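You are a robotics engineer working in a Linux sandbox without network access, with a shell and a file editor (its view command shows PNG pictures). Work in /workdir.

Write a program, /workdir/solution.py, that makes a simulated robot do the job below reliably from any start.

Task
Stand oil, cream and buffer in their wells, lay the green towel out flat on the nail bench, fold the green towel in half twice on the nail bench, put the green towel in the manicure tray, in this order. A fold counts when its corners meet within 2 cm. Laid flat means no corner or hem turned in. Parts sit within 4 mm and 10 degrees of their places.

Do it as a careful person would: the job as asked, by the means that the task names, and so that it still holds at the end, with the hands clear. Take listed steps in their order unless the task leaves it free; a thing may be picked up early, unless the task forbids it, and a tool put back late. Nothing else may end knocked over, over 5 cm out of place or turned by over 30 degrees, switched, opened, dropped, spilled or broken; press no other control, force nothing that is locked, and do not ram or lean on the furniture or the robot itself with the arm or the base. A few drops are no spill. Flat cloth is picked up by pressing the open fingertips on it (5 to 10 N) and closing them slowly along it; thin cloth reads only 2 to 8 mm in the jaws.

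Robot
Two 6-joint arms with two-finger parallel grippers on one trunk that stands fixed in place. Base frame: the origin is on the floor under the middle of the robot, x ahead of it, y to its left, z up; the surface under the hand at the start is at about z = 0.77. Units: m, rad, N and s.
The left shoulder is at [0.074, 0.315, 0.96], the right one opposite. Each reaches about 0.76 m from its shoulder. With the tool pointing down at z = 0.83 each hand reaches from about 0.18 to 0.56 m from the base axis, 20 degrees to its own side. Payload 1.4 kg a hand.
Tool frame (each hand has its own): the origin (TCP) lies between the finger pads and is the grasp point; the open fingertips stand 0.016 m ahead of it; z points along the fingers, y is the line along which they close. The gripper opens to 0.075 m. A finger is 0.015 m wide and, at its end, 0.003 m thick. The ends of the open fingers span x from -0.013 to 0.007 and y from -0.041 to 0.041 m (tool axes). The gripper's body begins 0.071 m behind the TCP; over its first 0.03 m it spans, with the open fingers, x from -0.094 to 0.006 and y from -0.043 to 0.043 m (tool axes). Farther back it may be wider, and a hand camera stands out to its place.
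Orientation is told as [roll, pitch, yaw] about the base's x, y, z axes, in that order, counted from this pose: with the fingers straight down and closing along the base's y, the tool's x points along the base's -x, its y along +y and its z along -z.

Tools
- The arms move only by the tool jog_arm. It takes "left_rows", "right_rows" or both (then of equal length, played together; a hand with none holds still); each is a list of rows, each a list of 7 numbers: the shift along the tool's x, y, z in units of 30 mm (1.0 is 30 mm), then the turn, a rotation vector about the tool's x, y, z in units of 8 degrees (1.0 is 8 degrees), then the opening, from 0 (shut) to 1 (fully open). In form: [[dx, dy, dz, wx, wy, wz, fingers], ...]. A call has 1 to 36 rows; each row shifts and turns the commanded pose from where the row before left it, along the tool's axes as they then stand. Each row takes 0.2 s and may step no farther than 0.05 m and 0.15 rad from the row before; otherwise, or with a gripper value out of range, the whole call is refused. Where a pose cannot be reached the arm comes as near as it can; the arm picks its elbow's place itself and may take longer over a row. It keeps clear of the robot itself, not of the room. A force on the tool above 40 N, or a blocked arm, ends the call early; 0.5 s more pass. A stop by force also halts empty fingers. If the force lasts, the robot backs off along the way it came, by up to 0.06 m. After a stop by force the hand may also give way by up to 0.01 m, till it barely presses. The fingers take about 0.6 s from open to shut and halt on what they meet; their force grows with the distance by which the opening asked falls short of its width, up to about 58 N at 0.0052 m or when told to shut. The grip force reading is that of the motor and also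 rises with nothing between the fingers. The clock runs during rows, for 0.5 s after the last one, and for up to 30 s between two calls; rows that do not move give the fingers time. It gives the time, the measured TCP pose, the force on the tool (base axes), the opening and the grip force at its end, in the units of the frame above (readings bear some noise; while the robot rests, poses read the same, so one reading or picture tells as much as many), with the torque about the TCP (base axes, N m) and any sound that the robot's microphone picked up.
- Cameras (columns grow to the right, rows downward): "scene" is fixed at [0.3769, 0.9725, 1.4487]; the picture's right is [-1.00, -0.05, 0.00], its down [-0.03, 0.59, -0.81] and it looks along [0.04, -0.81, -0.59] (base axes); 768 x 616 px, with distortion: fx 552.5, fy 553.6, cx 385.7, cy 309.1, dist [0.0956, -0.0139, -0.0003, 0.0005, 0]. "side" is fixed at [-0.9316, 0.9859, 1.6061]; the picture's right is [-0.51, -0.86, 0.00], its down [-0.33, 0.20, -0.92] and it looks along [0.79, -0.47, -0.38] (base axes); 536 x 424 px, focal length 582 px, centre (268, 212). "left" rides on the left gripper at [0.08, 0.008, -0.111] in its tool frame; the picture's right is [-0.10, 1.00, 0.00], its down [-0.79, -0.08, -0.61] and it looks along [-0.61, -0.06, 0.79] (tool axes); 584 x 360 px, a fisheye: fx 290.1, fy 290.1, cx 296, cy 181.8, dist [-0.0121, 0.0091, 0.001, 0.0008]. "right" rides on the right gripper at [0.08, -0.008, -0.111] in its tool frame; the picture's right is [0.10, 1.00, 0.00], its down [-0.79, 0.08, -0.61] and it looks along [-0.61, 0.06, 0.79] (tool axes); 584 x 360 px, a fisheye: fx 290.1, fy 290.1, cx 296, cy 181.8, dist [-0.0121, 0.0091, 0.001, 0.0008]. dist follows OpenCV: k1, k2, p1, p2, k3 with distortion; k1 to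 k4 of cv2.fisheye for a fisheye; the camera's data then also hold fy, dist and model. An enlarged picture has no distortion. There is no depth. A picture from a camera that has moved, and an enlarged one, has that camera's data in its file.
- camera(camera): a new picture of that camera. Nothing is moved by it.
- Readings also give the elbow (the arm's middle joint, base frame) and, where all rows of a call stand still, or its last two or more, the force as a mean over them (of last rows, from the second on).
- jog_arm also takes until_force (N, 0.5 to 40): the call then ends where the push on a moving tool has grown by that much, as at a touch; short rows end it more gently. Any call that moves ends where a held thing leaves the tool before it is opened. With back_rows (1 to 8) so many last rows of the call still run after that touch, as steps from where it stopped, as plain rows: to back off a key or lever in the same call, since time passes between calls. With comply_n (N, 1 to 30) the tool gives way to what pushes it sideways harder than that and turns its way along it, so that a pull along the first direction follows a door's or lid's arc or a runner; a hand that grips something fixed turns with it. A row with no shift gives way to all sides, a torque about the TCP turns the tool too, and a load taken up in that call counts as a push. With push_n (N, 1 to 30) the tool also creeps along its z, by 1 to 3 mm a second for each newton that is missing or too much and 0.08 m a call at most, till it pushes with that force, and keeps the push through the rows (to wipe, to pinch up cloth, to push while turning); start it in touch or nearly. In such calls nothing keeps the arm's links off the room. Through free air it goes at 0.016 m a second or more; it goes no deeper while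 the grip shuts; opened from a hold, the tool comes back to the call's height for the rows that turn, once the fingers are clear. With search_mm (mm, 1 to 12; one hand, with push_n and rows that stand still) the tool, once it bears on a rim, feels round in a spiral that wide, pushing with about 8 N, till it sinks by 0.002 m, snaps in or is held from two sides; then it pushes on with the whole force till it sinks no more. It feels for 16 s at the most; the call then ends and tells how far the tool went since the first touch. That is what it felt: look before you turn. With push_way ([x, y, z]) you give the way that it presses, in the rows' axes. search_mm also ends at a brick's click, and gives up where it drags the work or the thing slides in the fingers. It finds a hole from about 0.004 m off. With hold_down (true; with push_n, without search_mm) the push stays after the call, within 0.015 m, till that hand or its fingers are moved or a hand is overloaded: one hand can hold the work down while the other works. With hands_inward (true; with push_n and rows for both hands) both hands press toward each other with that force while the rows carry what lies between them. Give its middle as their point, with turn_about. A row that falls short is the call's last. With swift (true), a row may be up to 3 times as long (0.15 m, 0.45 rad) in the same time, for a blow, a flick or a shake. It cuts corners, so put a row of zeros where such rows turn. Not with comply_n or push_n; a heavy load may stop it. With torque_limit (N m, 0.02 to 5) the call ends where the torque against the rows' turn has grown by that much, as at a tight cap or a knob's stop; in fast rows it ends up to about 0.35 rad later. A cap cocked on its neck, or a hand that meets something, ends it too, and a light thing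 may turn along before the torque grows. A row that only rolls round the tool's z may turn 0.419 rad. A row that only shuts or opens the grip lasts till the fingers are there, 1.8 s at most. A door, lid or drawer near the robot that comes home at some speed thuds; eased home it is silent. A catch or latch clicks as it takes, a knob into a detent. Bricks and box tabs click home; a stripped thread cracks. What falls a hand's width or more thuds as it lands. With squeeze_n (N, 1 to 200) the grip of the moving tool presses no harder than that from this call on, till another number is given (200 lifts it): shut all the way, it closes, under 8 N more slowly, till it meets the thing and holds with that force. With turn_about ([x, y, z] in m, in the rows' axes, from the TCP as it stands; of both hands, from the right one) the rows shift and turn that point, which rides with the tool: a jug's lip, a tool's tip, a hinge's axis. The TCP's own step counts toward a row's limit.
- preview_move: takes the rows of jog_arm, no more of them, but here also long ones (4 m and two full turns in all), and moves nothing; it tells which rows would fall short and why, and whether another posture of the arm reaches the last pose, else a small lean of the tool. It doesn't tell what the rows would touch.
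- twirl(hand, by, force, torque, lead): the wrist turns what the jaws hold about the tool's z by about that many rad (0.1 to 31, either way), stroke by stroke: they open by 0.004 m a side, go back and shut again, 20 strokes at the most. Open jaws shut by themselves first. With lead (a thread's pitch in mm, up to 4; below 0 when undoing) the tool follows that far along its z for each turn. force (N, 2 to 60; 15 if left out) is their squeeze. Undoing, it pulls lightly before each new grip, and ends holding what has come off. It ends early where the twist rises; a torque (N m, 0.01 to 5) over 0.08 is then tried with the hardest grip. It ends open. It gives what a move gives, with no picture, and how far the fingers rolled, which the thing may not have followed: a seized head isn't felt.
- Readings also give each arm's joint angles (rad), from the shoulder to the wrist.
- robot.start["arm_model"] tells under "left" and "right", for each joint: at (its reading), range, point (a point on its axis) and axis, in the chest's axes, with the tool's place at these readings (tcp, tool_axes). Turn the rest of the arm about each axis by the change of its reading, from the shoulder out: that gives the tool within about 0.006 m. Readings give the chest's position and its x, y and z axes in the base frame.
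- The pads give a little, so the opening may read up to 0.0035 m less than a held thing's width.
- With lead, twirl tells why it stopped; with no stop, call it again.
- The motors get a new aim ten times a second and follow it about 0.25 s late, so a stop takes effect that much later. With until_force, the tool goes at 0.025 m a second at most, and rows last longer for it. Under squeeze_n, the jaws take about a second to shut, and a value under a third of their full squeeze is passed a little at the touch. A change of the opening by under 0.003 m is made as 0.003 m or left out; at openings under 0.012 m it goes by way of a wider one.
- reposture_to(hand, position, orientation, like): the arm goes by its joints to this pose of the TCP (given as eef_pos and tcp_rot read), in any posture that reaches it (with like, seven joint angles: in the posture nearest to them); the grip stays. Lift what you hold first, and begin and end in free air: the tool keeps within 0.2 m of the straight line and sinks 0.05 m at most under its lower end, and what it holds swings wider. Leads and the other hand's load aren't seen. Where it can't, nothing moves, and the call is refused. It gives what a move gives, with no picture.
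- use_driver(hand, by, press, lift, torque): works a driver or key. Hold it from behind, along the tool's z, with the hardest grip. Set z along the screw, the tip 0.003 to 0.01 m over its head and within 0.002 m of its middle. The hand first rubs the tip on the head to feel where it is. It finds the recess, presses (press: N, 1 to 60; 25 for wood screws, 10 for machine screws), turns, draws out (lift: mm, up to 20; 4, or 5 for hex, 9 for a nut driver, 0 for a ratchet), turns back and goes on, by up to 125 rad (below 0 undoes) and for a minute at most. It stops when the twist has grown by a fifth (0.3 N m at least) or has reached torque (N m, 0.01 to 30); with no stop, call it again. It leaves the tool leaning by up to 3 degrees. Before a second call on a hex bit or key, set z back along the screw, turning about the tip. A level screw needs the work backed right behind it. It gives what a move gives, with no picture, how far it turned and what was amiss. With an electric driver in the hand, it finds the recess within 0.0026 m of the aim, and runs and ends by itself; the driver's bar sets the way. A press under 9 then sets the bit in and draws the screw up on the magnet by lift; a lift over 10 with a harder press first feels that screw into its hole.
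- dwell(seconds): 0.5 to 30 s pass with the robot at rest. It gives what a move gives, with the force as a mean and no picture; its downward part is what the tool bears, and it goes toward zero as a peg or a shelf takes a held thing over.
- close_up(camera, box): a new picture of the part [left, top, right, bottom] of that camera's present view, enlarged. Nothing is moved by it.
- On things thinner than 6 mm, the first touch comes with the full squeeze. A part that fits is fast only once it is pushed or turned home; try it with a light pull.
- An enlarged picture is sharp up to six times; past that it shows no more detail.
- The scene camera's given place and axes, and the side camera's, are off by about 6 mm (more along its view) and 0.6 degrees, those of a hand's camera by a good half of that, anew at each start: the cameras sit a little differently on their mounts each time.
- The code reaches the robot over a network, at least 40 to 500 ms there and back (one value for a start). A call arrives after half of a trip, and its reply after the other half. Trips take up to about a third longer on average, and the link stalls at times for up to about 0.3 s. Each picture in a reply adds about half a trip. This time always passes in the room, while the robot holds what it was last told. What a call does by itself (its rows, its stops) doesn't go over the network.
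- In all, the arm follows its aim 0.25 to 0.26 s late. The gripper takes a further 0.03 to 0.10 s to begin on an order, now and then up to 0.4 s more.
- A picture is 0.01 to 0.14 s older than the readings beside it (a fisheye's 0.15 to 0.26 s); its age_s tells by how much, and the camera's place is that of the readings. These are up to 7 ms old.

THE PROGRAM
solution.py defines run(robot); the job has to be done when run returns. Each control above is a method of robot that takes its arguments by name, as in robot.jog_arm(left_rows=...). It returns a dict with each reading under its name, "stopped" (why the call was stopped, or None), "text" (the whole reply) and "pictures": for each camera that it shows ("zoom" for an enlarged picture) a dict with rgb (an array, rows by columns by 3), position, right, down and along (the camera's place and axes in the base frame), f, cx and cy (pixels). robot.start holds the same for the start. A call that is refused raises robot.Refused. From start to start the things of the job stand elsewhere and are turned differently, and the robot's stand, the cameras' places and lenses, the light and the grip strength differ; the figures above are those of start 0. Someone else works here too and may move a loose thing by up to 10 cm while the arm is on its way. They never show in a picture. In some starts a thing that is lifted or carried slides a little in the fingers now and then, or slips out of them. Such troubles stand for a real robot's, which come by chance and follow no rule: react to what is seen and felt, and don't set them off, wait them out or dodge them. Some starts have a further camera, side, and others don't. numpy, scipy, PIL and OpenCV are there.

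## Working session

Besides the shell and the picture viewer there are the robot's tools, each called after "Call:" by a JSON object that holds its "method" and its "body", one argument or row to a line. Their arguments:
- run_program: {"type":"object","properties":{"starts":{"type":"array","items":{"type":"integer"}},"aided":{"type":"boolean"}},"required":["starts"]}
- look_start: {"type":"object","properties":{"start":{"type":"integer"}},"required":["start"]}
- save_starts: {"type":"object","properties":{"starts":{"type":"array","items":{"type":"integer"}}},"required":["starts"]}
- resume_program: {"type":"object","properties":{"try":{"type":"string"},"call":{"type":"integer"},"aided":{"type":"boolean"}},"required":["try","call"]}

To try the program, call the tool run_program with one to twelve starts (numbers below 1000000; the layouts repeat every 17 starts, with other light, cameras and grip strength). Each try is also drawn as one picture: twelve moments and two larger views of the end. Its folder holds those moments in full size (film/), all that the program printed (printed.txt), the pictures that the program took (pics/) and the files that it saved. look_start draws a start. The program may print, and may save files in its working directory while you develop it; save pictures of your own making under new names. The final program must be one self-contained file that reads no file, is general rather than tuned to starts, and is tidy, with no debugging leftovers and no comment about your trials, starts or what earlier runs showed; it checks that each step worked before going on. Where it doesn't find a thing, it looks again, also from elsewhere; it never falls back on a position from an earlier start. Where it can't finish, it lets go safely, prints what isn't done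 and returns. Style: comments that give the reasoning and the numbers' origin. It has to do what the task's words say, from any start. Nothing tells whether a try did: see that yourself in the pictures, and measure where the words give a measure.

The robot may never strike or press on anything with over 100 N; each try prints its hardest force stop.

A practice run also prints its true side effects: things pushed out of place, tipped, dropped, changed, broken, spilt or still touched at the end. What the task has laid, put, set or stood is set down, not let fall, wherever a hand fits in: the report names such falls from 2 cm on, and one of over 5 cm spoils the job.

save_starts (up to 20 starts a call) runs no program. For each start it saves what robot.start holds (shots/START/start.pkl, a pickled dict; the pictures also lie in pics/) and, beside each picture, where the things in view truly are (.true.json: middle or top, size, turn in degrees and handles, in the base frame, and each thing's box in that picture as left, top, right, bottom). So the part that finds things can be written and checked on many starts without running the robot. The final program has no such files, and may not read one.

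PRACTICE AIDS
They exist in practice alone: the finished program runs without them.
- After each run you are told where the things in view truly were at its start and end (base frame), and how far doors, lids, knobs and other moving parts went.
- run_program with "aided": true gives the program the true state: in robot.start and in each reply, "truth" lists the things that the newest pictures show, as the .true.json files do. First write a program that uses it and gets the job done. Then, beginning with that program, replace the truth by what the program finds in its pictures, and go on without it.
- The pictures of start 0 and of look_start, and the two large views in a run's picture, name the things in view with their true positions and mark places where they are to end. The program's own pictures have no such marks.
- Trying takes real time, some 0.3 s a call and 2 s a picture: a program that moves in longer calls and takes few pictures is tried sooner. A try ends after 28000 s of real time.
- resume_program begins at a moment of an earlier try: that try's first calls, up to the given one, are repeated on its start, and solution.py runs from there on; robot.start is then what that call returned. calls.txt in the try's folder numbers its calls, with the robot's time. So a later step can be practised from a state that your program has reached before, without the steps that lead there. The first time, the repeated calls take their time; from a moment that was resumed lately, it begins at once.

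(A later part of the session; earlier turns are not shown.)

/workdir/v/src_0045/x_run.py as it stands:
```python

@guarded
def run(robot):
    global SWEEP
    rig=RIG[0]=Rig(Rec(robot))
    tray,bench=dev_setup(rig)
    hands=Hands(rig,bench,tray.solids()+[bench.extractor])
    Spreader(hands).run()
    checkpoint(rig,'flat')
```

```bash
cd /workdir; wc -l src/*.py; cat build.sh; cat src/x_run.py; cat src/i_pinch.py
```

```text
    77 src/a_head.py
   225 src/b_arm.py
   186 src/c_rig.py
   115 src/d_view.py
   170 src/e_tray.py
   116 src/f_cal.py
    37 src/g_bench.py
   327 src/g_items.py
   164 src/h_cloth.py
   274 src/i_pinch.py
   209 src/j_spread.py
   239 src/k_fold.py
    45 src/m_main.py
    20 src/x_arm.py
   123 src/x_dev.py
    39 src/x_exp.py
    76 src/x_f1.py
    65 src/x_f2.py
    80 src/x_f3.py
    73 src/x_f4.py
    39 src/x_f5.py
    19 src/x_fr.py
    52 src/x_lib.py
     0 src/x_none.py
    12 src/x_p1.py
    38 src/x_pv.py
     5 src/x_run.py
    77 src/x_vis.py
  2902 total
#!/bin/bash
cd /workdir; cat src/[a-w]_*.py src/x_dev.py ${@:-src/x_run.py} > solution.py; python3 -m py_compile solution.py && date

set_up=dev_setup; TMAX=760
@guarded
def run(robot):
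    job(Rec(robot))


# ------------------------------------------------------------------------------------- handling the towel

class Hands:
    """The moves that the work on the towel is made of. Places are those of the fingertips."""

    EMPTY = 0.0012      # shut on nothing the jaws read 0; each layer of towel adds 1.8 mm
    MOST_LEAN = 0.75    # rad: with the tips on the bench, more lean would bring the camera within 2 cm of it
    PRESS = 0.014       # the arm gives about 2 mm to a newton, so this much lag is the 5 to 10 N a pinch needs
    OPENING = 0.048     # the towel is too stiff to buckle between fingers much closer than this

    def __init__(self, rig, bench, solids):
        self.rig, self.bench, self.solids = rig, bench, solids
        self.holding = {}   # for each arm that holds the towel: how far from the corner it was pinched
        self.pressed, self.pinched = {}, {}     # for each arm: where its fingertips last pressed, and where they shut

    @staticmethod
    def pose(tip, R):
        return np.asarray(tip) - R @ TIP, R

    def travel(self, goals, height=0.94):
        if self.rig.travel(goals, height=height, rest=2):
            raise Lost("an arm was stopped on its way")

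    def survey(self, places, z=CLOTH_Z, yaw=None, twice=False):
        """Look at a place on the bench with each of these arms, from 0.3 m above it.

        A second picture, with the fingers shut, shows what the open ones hide.
        """
        goals = {}
        for arm, xy in places.items():
            arm.grip, goals[arm] = 1.0, arm.view_of(xy[:2], arm.outward(xy) if yaw is None else yaw)
        self.travel(goals)
        views = [self.rig.look(arm) for arm in goals]
        if twice:
            self.rig.fingers({arm: 0.17 for arm in goals})
            views += [self.rig.look(arm) for arm in goals]
        return Cloth(views, z)

    def overview(self):
        """The towel as the scene camera sees it, with the arms out of the way."""
        self.rig.park()
        return Cloth([self.rig.look(None, [self.bench.place(u, v) for u in (-0.05, 0.42) for v in (-0.6, 0.6)])])

    def footing(self, cloth, point, opening, yaw):
        """The place nearest to a point at which both fingertips stand 7 mm within the towel and the bench; or None."""
        around = point + Plan((-0.06, -0.06), (0.06, 0.06), 0.001).xy.reshape(-1, 2)
        for finger in (-1, 0, 1):
            xy = around + finger * way(yaw + np.pi / 2) * (opening / 2 + 0.002)
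            around = around[np.minimum(cloth.plan.value(cloth.inside, xy), xy[:, 0] - self.bench.edge - 0.004) >= 0.007]
            if not len(around):
                return None
        return around[np.argmin(np.linalg.norm(around - point, axis=1))]

    def is_clear(self, xy, R, opening):
        """Whether the hand has room with its fingertips on the bench at this place."""
        return clearance(hand_points(*self.pose(at(xy, BENCH_Z), R), opening), self.solids) > 0.004

    def grasp(self, arm, cloth, point, opening, chord):
        """A pinch as near to a point as may be, closing along a chord if it can."""
        options = []
        for turn in np.radians(np.arange(-60, 61, 15)):
            yaw = wrap(heading(chord) + np.pi / 2 + turn - arm.outward(point), np.pi) + arm.outward(point)
            xy = self.footing(cloth, point, opening, yaw)
            for lean in np.arange(0, self.MOST_LEAN, 0.025) if xy is not None else ():
                poses = [self.pose(at(xy + shift * unit(chord), BENCH_Z + h), aim(yaw, lean))
                         for shift in (0, opening / 2 + 0.01) for h in (-0.01, 0.1)]
                if min(arm.room(*pose) for pose in poses) > 0.02:
                    if self.is_clear(xy, aim(yaw, lean), opening):
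                        options.append((dist(xy, point) + 0.02 * lean + 0.03 * abs(turn), xy, aim(yaw, lean)))
                    break
        if not options:
            raise Lost("the %s hand finds no pinch there" % arm.name)
        return min(options, key=lambda option: option[0])[1:]

    def can_pinch(self, arm, cloth, corner, chord):
        """Whether an arm finds a pinch close to a corner."""
        try:
            return dist(self.grasp(arm, cloth, corner, self.OPENING, chord)[0], corner) < 0.06
        except Lost:
            return False

    def pinch(self, arm, cloth, corner, pointing, chord):
        """Pinch up a corner that points that way; the towel will be stretched from it along a chord."""
        for attempt in range(3):
            opening = self.OPENING + 0.01 * attempt
            xy, R = self.grasp(arm, cloth, corner, opening, chord)
            arm.grip = opening / 0.075
            self.travel({arm: self.pose(at(xy, BENCH_Z + 0.07), R)}, 0 if attempt else 0.92)
            near = Cloth([self.rig.look(arm)])
            seen = near.extreme(pointing, corner, 0.06)
            try:
                xy, R = self.grasp(arm, near, seen, opening, chord)
            except Lost:
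                if dist(seen, corner) > 0.025:  # else it is only that the fingers hide too much from so near
                    raise
            # The finger on the towel's side stays put and the other one sweeps the corner toward it.
            sweep = unit(R[:2, 1]) * np.dot(R[:2, 1], unit(chord)) * opening / 2
            log(' corner', arm.name, mm(seen), 'true off', mm(off_corner(seen)), 'pinch off', mm(xy - seen))
            if self.take({arm: (xy, R, sweep)}):
                self.holding[arm] = dist(xy + sweep, seen)
                return
        raise Lost("the towel does not come up in the fingers")

    def hover(self, places, opening, height=0.05):
        """Bring the open fingers over places, each given with the tool's axes."""
        for arm in places:
            arm.grip = opening / 0.075
        self.travel({arm: self.slanted(arm, at(xy, BENCH_Z + height), R) for arm, (xy, R) in places.items()}, 0.9)

    def lift(self, plans, height=0.003, least=EMPTY, press=PRESS):
        """Pinch up the towel where its top lies so high; the jaws have to read at least so much."""
        self.holding = dict.fromkeys(self.take(plans, press, BENCH_Z + height, 0.0015), 0.0)
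        if min(arm.gap for arm in plans) < least:
            raise Lost("the towel does not come up in the fingers")

    def take(self, plans, press=PRESS, z=CLOTH_Z, within=0.003):
        """Press the open fingertips on the towel, shut them slowly and lift a little. Returns the arms that hold it.

        plans gives for each arm the place, the tool's axes, and how far the hand moves while it shuts.
        """
        rig = self.rig
        poses = lambda height: {arm: self.pose(at(xy, z + height), R) for arm, (xy, R, _) in plans.items()}
        rig.move(poses(0.015), speed=0.12)
        rig.settle(poses(0.015), within, 2)
        self.press(poses(0), press)
        self.pressed = {arm: arm.tip()[:2] for arm in plans}
        for a in plans: log(' press', a.name, mm(a.tip() - at(plans[a][0], BENCH_Z)), a.force, 'lean %.0f yaw %.0f open %.0f' % (np.degrees(a.lean()), np.degrees(a.yaw()), a.gap * 1000))
        # Rows that only shut the fingers wait for them by themselves; after rows that also move, they need time.
        waits = 3 if any(np.any(sweep) for _, _, sweep in plans.values()) else 1
        commands, grips, shares = {}, {}, np.r_[np.linspace(0.1, 0.8, 8), np.ones(waits)]
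        for arm, (_, _, sweep) in plans.items():
            p, R = arm.pose()
            step = arm.solve(p + at(sweep, -0.001), R) - arm.q
            commands[arm] = [arm.command + step * t for t in shares]
            grips[arm] = arm.grip * (1 - shares)
        stopped = rig.play(commands, grips)
        for _ in range(3):
            stopped = stopped and rig.fingers({arm: 0.0 for arm in plans})
        self.pinched = {arm: arm.tip()[:2] for arm in plans}
        for a in plans: log(' shut', a.name, mm(a.tip() - at(plans[a][0], BENCH_Z)), mm(a.gap), snap(rig, 'shut', a))
        rig.move({arm: self.pose(arm.tip() + [0, 0, 0.025], R) for arm, (_, R, _) in plans.items()}, speed=0.1)
        log(' took', [(a.name, mm(a.gap)) for a in plans], tw())
        return [arm for arm in plans if arm.gap > self.EMPTY]

    def press(self, poses, lag):
        """Go down until each tool trails its command by this much, wherever the surface turns out to be."""
        paths = {arm: [arm.solve(p + [0, 0, z], R) for z in np.linspace(0.011, -lag, 6)] for arm, (p, R) in poses.items()}
        self.rig.follow(paths, free=False)
        depth = {arm: lag for arm in poses}
        for _ in range(3):
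            more = {}
            for arm, (p, R) in poses.items():
                missing = lag - (arm.pose()[0][2] - (p[2] - depth[arm]))
                if missing > 0.003:
                    step = arm.solve(p - [0, 0, depth[arm] + missing], R) - arm.solve(p - [0, 0, depth[arm]], R)
                    more[arm], depth[arm] = [arm.command + step] * 2, depth[arm] + missing
            if not more or self.rig.play(more):
                return

    def carry(self, routes, speed=0.2, rest=1):
        """Move the fingertips through places, each given with the yaw wanted there (None: the arm's own line)."""
        goals = {}
        for arm, route in routes.items():
            goals[arm], p0, yaw0, lean0 = [], arm.tip(), arm.yaw(), arm.lean()
            for leg, (p1, yaw1) in enumerate(route):
                yaw1 = yaw0 + wrap((arm.outward(p1) if yaw1 is None else yaw1) - yaw0)
                for t in np.linspace(0, 1, 7)[1:]:
                    tip = p0 + t * (np.asarray(p1) - p0)
                    R = arm.tool_at(tip, yaw0 + t * (yaw1 - yaw0), lean0 * (1 - t) * (leg == 0))
                    goals[arm].append(self.pose(tip, R))
                p0, yaw0 = np.asarray(p1), yaw1
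        self.convey(goals, speed, rest)

    def convey(self, goals, speed, rest=1):
        """Move through poses with the towel in the fingers."""
        for _ in range(3):
            stopped = self.rig.move(goals, speed=speed, rest=rest)
            if any(arm.gap < self.EMPTY for arm in self.holding):
                raise Lost("the towel slipped from the fingers")
            if not stopped:
                return
            if self.rig.reply["stopped"]:
                break
            # A row that falls short at the end of a joint's range ends the call, but the rest of the way is still open.
            passed = min(np.argmin([dist(arm.pose()[0], p) for p, _ in poses]) for arm, poses in goals.items())
            goals = {arm: poses[min(passed + 1, len(poses) - 1):] for arm, poses in goals.items()}
        raise Lost("a move with the towel was stopped")

    def steady(self, arm, tips, yaw):
        """The most upright axes with which the fingertips reach all these places, so that what they hold is not tilted."""
        return aim(yaw, self.least_lean(arm, [(tip, yaw, 0.0) for tip in tips]))

    @staticmethod
    def tilted(yaw, lean, tilt):
        """Tool axes that are leant, and then tilted toward the side of the left finger."""
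        return rot_z(yaw) @ rot_x(tilt) @ aim(0, lean)

    def least_lean(self, arm, stops):
        """The least lean that does for all these places of the fingertips, each with its yaw and tilt."""
        for lean in np.arange(0, self.MOST_LEAN, 0.025):
            if min(arm.room(*self.pose(tip, self.tilted(yaw, lean, tilt))) for tip, yaw, tilt in stops) > 0.02:
                return lean
        raise Lost("a place is out of the %s arm's reach" % arm.name)

    def slanted(self, arm, tip, R, least=0.0):
        """The tool's pose with the fingertips at a place, tilted outward from these axes as little as the arm needs."""
        for tilt in np.arange(least, 1.2, 0.02):
            pose = self.pose(tip, rot_y(-tilt) @ R)
            if arm.room(*pose) > 0.02:
                return pose
        raise Lost("a place is out of the %s arm's reach" % arm.name)

    def stretched(self, span, stations, speed=0.15, rest=1):
        """Carry the towel through places (u, h) with the hands side by side, so far apart."""
        # Beyond 0.17 m from the bench's middle a hand would meet the extractor or the tray; within 0.11 m, its fellow.
        self.carry({arm: [(self.bench.place(u, arm.side * np.clip(span / 2, 0.11, 0.17), h), 0.0) for u, h in stations]
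                    for arm in self.rig.arms}, speed, rest)

    def curtain(self, span, stations, speed, rest=1):
        """Likewise with the fingers closing across the hem that they hold, and both hands tilted outward alike."""
        arms, stations = self.rig.arms, np.array(stations)
        goals = {arm: [] for arm in arms}
        for s in np.arange(0, len(stations) - 0.99, 0.25):
            u, h = (np.interp(s, np.arange(len(stations)), values) for values in stations.T)
            for tilt in np.arange(0, 1.4, 0.02):
                poses = {arm: self.pose(self.bench.place(u, arm.side * span / 2, h),
                                        rot_y(-tilt) @ aim(-arm.side * np.pi / 2)) for arm in arms}
                if min(arm.room(*poses[arm]) for arm in arms) > 0.03:
                    break
            else:
                raise Lost("a place is out of the arms' reach")
            for arm in arms:
                goals[arm].append(poses[arm])
        self.convey(goals, speed, rest)

    def release(self, arms, opening=0.026, toward=None, away=(0, 0, 0)):
        """Open the fingers, draw them away and lift them clear.

        A hand for which toward has a direction moves that way as it opens, so that its other finger stays put.
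        """
        rig, commands, grips = self.rig, {}, {}
        for arm in arms:
            p, R = arm.pose()
            side = np.sign(np.dot(R[:, 1], toward[arm])) if toward else 0
            step = arm.solve(p + side * R[:, 1] * opening / 2, R) - arm.q
            commands[arm] = arm.lead([arm.q + step * t for t in np.linspace(0, 1, 6)[1:]])
            grips[arm] = np.linspace(0, opening / 0.075, 6)[1:]
            self.holding.pop(arm, None)
        if rig.play(commands, grips):
            rig.fingers({arm: opening / 0.075 for arm in arms})
        if any(away): log(' open', tw(), snap(rig, 'open', arms[0]))
        poses = {arm: (arm.pose()[0] + away, arm.pose()[1]) for arm in arms}
        rig.move({arm: [(p, R), rig.raised(arm, p, R, p[2] + 0.07)] for arm, (p, R) in poses.items()}, speed=0.15)

    def put_down(self):
        """Lower whatever is still held onto the bench and let go: where it is, if that is low and over the bench."""
        arms = [arm for arm in self.rig.arms if arm.grip < 0.1]
        held = [arm for arm in arms if arm.gap > self.EMPTY]
        self.holding = {}
        try:
            if any(arm.tip()[2] > BENCH_Z + 0.1 or arm.tip()[0] < self.bench.edge for arm in held):
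                if len(held) == 1:
                    self.rig.park(self.rig.other(held[0]))
                # Drawn inward first, what hangs over the bench's edge is pulled up onto it.
                self.carry({arm: [(self.bench.place(u, 0.12 * arm.side, h), None) for u, h in ((0.15, 0.3), (0.2, 0.025))]
                            for arm in held})
            elif held:
                self.rig.move({arm: self.pose(at(arm.tip(), BENCH_Z + 0.025), arm.pose()[1]) for arm in held}, speed=0.1)
        except Lost:
            pass    # it is being let go anyway
        if arms:
            self.release(arms, 0.04)
```

```bash
cd /workdir; cat src/k_fold.py; cat src/m_main.py
```

```text
class Folder:
    """Folds the flat towel twice and puts it in the tray."""

    INSET = 0.03    # how far from the short hems the first fold is pinched
    # The second fold leaves the outer layer 2 cm behind the inner one, as it has farther to go round. Pinches that
    # are turned by this much (rad) slide the halves of the first fold along each other, which makes up for half of it.
    SKEW = 0.3
    TILT = -0.28    # rad: at the packet's fold, this brings the outer fingertip lower than the inner by its thickness

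    def __init__(self, hands, tray, standing):
        self.hands, self.rig, self.bench, self.tray, self.standing = hands, hands.rig, hands.bench, tray, standing
        # The once folded towel is laid where the right hand reaches its left end and the left hand its middle.
        self.home = np.array([min(self.bench.edge + 0.11, 0.5), min(-0.14, tray.box(0)[:, 1].min() - LONG / 2 - 0.042)])
        self.packet = None  # about where the twice folded towel lies

    @staticmethod
    def axes(cloth):
        """The middle of the towel's rectangle, the way of its longer sides (to the left), and its length and width."""
        a, b, c, _ = corners = cloth.rectangle()
        long, short = sorted([a - b, c - b], key=np.linalg.norm, reverse=True)
        return corners.mean(0), unit(long) * np.sign(long[1]), np.linalg.norm(long), np.linalg.norm(short)

    def checked(self, cloth, lengths, widths, what):
        """The towel, if it makes a full rectangle of about this size. Layers that do not meet make it larger."""
        _, _, length, width = self.axes(cloth)
        log(what, mm([length, width]), 'fill %.2f' % (cloth.area / length / width), pairs(), tw())
        if not (lengths[0] < length < lengths[1] and widths[0] < width < widths[1] and cloth.area > 0.8 * length * width):
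            raise Lost("the towel is not %s" % what)
        return cloth

    def see_flat(self):
        cloth = Spreader(self.hands).inspect()
        if not Spreader.is_flat(cloth):
            raise Lost("the towel no longer lies flat")
        return cloth

    def first_fold(self, cloth):
        """Long hem onto long hem, with both hands.

        A pinch leaves a ripple that would spoil the corners' meeting, so the towel is pinched on the line of the fold.
        Lifted, its halves hang side by side with their corners free, and they are drawn down onto the bench together.
        """
        hands, rig = self.hands, self.rig
        middle, along, _, _ = self.axes(cloth)
        ahead = -left_of(along)
        places = {}
        for arm in rig.arms:
            xy = middle + arm.side * along * (LONG / 2 - self.INSET)
            places[arm] = xy, hands.steady(arm, [at(xy, BENCH_Z + h) for h in (-0.01, 0.03)], heading(-arm.side * along) + self.SKEW)
        hands.hover(places, hands.OPENING)
        for arm, (xy, R) in places.items():
            near, outward = Cloth([rig.look(arm)]), arm.side * along
            centre, end = near.centre(xy, ahead, 0.018), near.border(xy - 0.02 * outward, outward, 0.03)
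            if true('green towel'): C = corners(); ends = C[np.argsort(C[:, 1] * arm.side)[2:], :2]; log(' true', mm(np.dot(ends.mean(0) - centre, ahead)), mm(dist(*ends)))  #DEV
            log(' free', [mm(c) for c, _, _ in near.free_corners()])
            log(' centre', arm.name, mm(centre - xy), 'inset', mm(dist(end, xy)), 'width', mm(dist(near.border(xy, ahead, 0.018), near.border(xy, -ahead, 0.018))))
            if dist(centre, xy) > 0.025 or abs(np.dot(end - xy, outward) - self.INSET) > 0.025:
                raise Lost("the towel has been moved")
            places[arm] = centre, R
        hands.lift({arm: (xy, R, (0, 0)) for arm, (xy, R) in places.items()}, 0.003, 0.003)
        span, depth = dist(*(xy for xy, _ in places.values())), SHORT / 2 - hands.OPENING / 2
        routes = {}
        for arm, (xy, R) in places.items():
            end, R = self.home + [-0.07, arm.side * span / 2], rot_z(-self.SKEW) @ R
            # The way down is shallow while the hems touch, so that both halves trail and neither can splay forward.
            routes[arm] = [hands.slanted(arm, at(xy, BENCH_Z + depth + 0.045), R)] + [
                hands.slanted(arm, at(end + [back, 0], BENCH_Z + h), rot_z(-heading(ahead)) @ R) for back, h in (
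                    (depth + 0.08, depth + 0.05), (depth + 0.075, depth + 0.035), (depth - 0.025, depth - 0.025),
                    (0.03, 0.035), (0, 0.012))]
        hands.convey({arm: route[:2] for arm, route in routes.items()}, 0.12, rest=3)
        log(' hangs', [mm(a.gap) for a in rig.arms], [mm(a.tip()) for a in rig.arms], [round(np.degrees(a.lean())) for a in rig.arms], tw())
        hands.convey({arm: route[2:] for arm, route in routes.items()}, 0.1)
        log(' down', [mm(a.tip()) for a in rig.arms], tw())
        hands.release(rig.arms, 0.04)

    def see_strip(self):
        places = {arm: self.home + [-0.02, 0.16 * arm.side] for arm in self.rig.arms}
        return self.checked(self.hands.survey(places, CLOTH_Z + 0.003, 0.0), (0.39, 0.445), (0.125, 0.168), "folded once")

    def second_fold(self, cloth):
        """Short hem onto short hem: the right hand turns the left half over like a page, and the other stays as it lies.

        One finger stands on the bench beyond the hem and sweeps both layers up against the other, which pins them.
        """
        hands, rig, arm = self.hands, self.rig, self.rig.right
        opening, reach, inset = 0.07, 0.063, 0.042   # the inner finger stands so far from the short and the long hem
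        along = self.axes(cloth)[1]
        start, goal = (cloth.extreme(side * along - left_of(along)) for side in (1, -1))
        along = unit(start - goal)
        ahead = -left_of(along)
        place = lambda: start - inset * ahead - along * (reach - opening / 2)
        yaw = heading(ahead)
        # Some lean keeps the hand's body from the extractor at the end of the turn.
        lean = max(hands.least_lean(arm, [(at(place() + 0.01 * along, BENCH_Z + h), yaw, -0.05) for h in (-0.01, 0.04)]), 0.25)
        R = hands.tilted(yaw, lean, -0.05)
        rig.park(rig.left)
        hands.hover({arm: (place(), R)}, opening)
        start = Cloth([rig.look(arm)], CLOTH_Z + 0.003).box_corner(start, along, ahead)
        if true('green towel'): C = corners()[:, :2]; log(' start', mm(start), mm((C - start) @ along), mm((C - start) @ ahead), 'lean %.0f' % np.degrees(lean))  #DEV
        hands.lift({arm: (place(), R, -along * opening / 2)}, 0.005, 0.006, 0.018)
        spot, held = hands.pinched[arm], start - hands.pressed[arm] + along * opening / 2
        # By as much as the hand fell short of its sweep, the towel has been dragged to the left.
        goal = goal + along * (opening / 2 - np.dot(hands.pressed[arm] - spot, along))
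        # Let go, the hem springs out to 26 mm less than the length it was held by, and 9 mm ahead (both measured).
        end = lambda: goal + along * (np.dot(held, along) - 0.026) - ahead * (np.dot(held, ahead) + 0.009)
        # The arc keeps inside the circle round the fold, so that the lower half is never pulled at.
        arc = lambda *stops: [hands.pose(at(spot + s * (end() - spot), BENCH_Z + h), hands.tilted(yaw, lean, tilt))
                              for s, h, tilt in stops]
        hands.convey({arm: arc((0.15, 0.055, 0), (0.4, 0.08, 0), (0.6, 0.08, 0))}, 0.1, rest=2)
        log(' mid', mm(arm.gap), 'held', mm(held), tw())
        try:
            if arm.gap < 0.006:
                raise Lost("a layer slipped from the fingers")
            goal = Cloth([rig.look(arm)], CLOTH_Z + 0.003).box_corner(goal, -along, ahead)
        except Lost:
            hands.convey({arm: arc((0.4, 0.08, 0), (0.15, 0.055, 0), (0, 0.02, 0))}, 0.1)
            raise
        if true('green towel'): C = corners()[:, :2]; log(' goal', mm(goal), mm((C - goal) @ along), mm((C - goal) @ ahead))  #DEV
        route = arc((0.82, 0.06, 0.5), (0.94, 0.035, 0.8), (1, 0.016, 0.8))
        hands.convey({arm: route}, 0.1)
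        rig.settle({arm: route[-1]}, 0.003, 1)
        log(' down', mm(arm.gap), mm(arm.tip() - at(end(), BENCH_Z)), tw())
        # Freed, the pinched hem springs open. The lower finger is then drawn out from under it.
        hands.release([arm], opening, {arm: UP}, at(-opening * along, 0.01))
        self.packet = goal + along * LONG / 4 - ahead * SHORT / 4

    def see_packet(self):
        arm = self.rig.right if self.packet[1] < 0 else self.rig.left
        self.rig.park(self.rig.other(arm))
        cloth = self.hands.survey({arm: self.packet}, CLOTH_Z + 0.01, 0.0, twice=True)
        self.packet = self.axes(cloth)[0]
        return self.checked(cloth, (0.185, 0.228), (0.125, 0.172), "folded twice")

    def into_tray(self, cloth):
        """Take the packet by its fold, which holds all layers together, and draw it over the rim into the open part."""
        hands, rig, arm, opening = self.hands, self.rig, self.rig.left, 0.055
        tray = self.tray = track_tray(rig, self.tray)[0]
        middle, along, length, _ = self.axes(cloth)
        # One finger stands on the bench beside the fold and pushes it up against the other, which pins the packet.
        yaw, xy = heading(-left_of(along)), middle + along * (length / 2 + 0.012 - opening / 2)
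        lean = hands.least_lean(arm, [(at(xy - along * back, BENCH_Z + h), yaw, self.TILT)
                                      for back in (0, 0.03) for h in (-0.005, 0.035)])
        R = hands.tilted(yaw, lean, self.TILT)
        if clearance(hand_points(*hands.pose(at(xy, BENCH_Z + 0.008), R), opening), self.standing) < 0.003:
            raise Lost("the hand has no room beside the towel")
        hands.hover({arm: (xy, R)}, opening, 0.06)
        near = Cloth([rig.look(arm)], BENCH_Z + 0.014)
        seen = near.border(xy - 0.03 * along, along, 0.02) + along * (0.012 - opening / 2)
        log(' fold', mm(seen - xy), 'lean', round(np.degrees(lean)))
        if dist(seen, xy) > 0.03:
            raise Lost("the towel has been moved")
        hands.lift({arm: (seen, R, -along * opening / 2)}, 0.008, 0.006)
        route, last = self.way_in(tray, hands.pinched[arm], along, length, lean)
        try:
            hands.convey({arm: route}, 0.12)
            log(' enters', mm(arm.gap), tw())
            hands.convey({arm: last}, 0.08)
        finally:
            self.packet = arm.tip()[:2] - 0.07 * along
        log(' down', mm(arm.tip()), tw())
        hands.release([arm], 0.028)

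    def way_in(self, tray, spot, along, length, lean):
        """The poses by which the left hand draws the packet from a spot into the tray, and those that set it down."""
        hands, arm = self.hands, self.rig.left
        quarters = round(tray.yaw / (np.pi / 2))
        yaw = tray.yaw - quarters * np.pi / 2
        inward, goal = way(yaw + np.pi / 2), tray.to_base(tray.OPEN_MIDDLE)[:2]
        # The hems trail 3 cm less than the packet's length behind the fingers, and have to clear the rim.
        stop = max(length / 2, length + 0.006 - tray.OPEN_HALF[1 - quarters % 2]) - 0.03
        stops = [(goal + s * inward, h) for s, h in ((-0.17, 0.065), (0.0, 0.06), (stop - 0.015, 0.045), (stop, 0.026))]
        stops = [(xy, h) for xy, h in stops[:2] if np.dot(xy - spot, inward) > 0.06] + stops[2:]
        # A trailing end follows late, so the hand swings a little beyond the tray's line first.
        if np.dot(stops[0][0] - spot, inward) > 0.15:
            aside = np.dot(goal - spot, left_of(inward))
            stops.insert(0, (spot + 0.11 * inward + 1.2 * aside * left_of(inward), 0.06))
        before = [hands.slanted(arm, at(xy, BENCH_Z + h), hands.tilted(yaw, lean, self.TILT))
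                  for xy, h in stops if np.dot(xy - goal, inward) < -0.1]
        # The hand's axes change no more than it takes to keep 15 mm from the things in the wells, and off the mirror.
        options = []
        for new, tilt in itertools.product(np.arange(0, hands.MOST_LEAN, 0.025), (self.TILT, 0.0, 0.15)):
            poses = [hands.pose(at(xy, BENCH_Z + h), hands.tilted(yaw, new, tilt)) for xy, h in stops[len(before):]]
            if min(arm.room(*pose) for pose in poses[-2:]) > 0:
                clear = min(clearance(hand_points(*pose, 0.028), self.standing) for pose in poses[-2:])
                options.append((min(clear, 0.015) - 0.002 * (abs(new - lean) + tilt), poses))
        if not options:
            raise Lost("the tray is out of the left hand's reach")
        poses = before + max(options, key=lambda option: option[0])[1]
        log(' way in', 'lean %.2f' % lean, np.round(poses[-1][1][:, 2], 2), mm(max(o[0] for o in options)), mm(stop))
        start = hands.pose(at(spot + 0.03 * along, BENCH_Z + 0.05), hands.tilted(heading(-left_of(along)), lean, self.TILT))
        return [start] + poses[:-1], poses[-1:]

    def in_tray(self, cloth):
        """Whether the packet lies within the tray's walls, and keeps off the wells."""
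        own = self.tray.to_own(cloth.outline)
        log(' beyond', mm(own.min(0)), mm(own.max(0)))
        return np.all(abs(own) < Tray.HALF + 0.002) and own[:, 1].max() < Tray.WELLS["cream"][1] - 0.01

    def repeat(self, see, step, cloth=None):
        """Do a step, and again if it fails but leaves the towel in shape; see() objects if it does not."""
        for _ in range(3):
            cloth = cloth or see()
            try:
                return step(cloth)
            except Lost as lost:
                log('LOST', lost)
                self.hands.put_down()
                cloth = None
        raise Lost("the towel cannot be taken up")

    def run(self, done):
        """Do the towel's steps, and note each in done. If a fold goes wrong, the towel is laid out flat again."""
        first = len(done)
        for _ in range(6):
            del done[first:]
            cloth = Spreader(self.hands).run()
            done.append("flat")
            checkpoint(self.rig, 'flat%d' % _)  #DEV
            try:
                self.repeat(self.see_flat, self.first_fold, cloth)
                self.repeat(self.see_strip, self.second_fold)
                cloth = self.see_packet()
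                break
            except Lost as lost:
                log('LOST', lost)
                self.hands.put_down()
        else:
            raise Trouble("the folds do not come out right")
        done.append("folded")
        checkpoint(self.rig, 'packet', packet=self.packet)  #DEV
        for _ in range(3):
            self.repeat(self.see_packet, self.into_tray, cloth)
            cloth = self.see_packet()
            if self.in_tray(cloth):
                done.append("in the tray")
                return
        raise Trouble("the towel does not lie within the tray")


# ------------------------------------------------------------------------------------------------ the job

STEPS = ["oil, cream and buffer stood in their wells", "the towel laid out flat", "the towel folded twice",
         "the towel put in the tray"]


def set_up(rig):
    """Calibrate, and take the measure of the bench. Returns the tray and the bench."""
    tray, views = calibrate(rig)
    bench = Bench(views, tray)
    for arm in rig.arms:
        arm.fence[1] = bench.mirror_end
    dev_gauge(rig, tray, bench)  #DEV
    return tray, bench


def job(robot):
    rig, done, hands = Rig(robot), [], None
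    RIG[0] = rig  #DEV
    try:
        tray, bench = set_up(rig)
        stander = Stander(rig, tray, bench)
        stander.run()
        done.append("stood")
        checkpoint(rig, 'stood')  #DEV
        standing = [item.solid() for item in stander.items]
        hands = Hands(rig, bench, [bench.extractor] + stander.tray.solids() + standing)
        Folder(hands, stander.tray, standing).run(done)
        # Whatever has left its well in the meantime is stood there again.
        done.remove("stood")
        stander.run()
        done.append("stood")
    except (Trouble, robot.Refused) as trouble:
        log('TROUBLE', trouble)
        print("Stopped:", trouble)
    try:
        if hands:
            hands.put_down()
        rig.park()
    except (Trouble, robot.Refused) as trouble:
        print("The hands could not be drawn back:", trouble)
    missing = [step for step, key in zip(STEPS, ("stood", "flat", "folded", "in the tray")) if key not in done]
    print("Not done: " + "; ".join(missing) if missing else "The job is done.")
```

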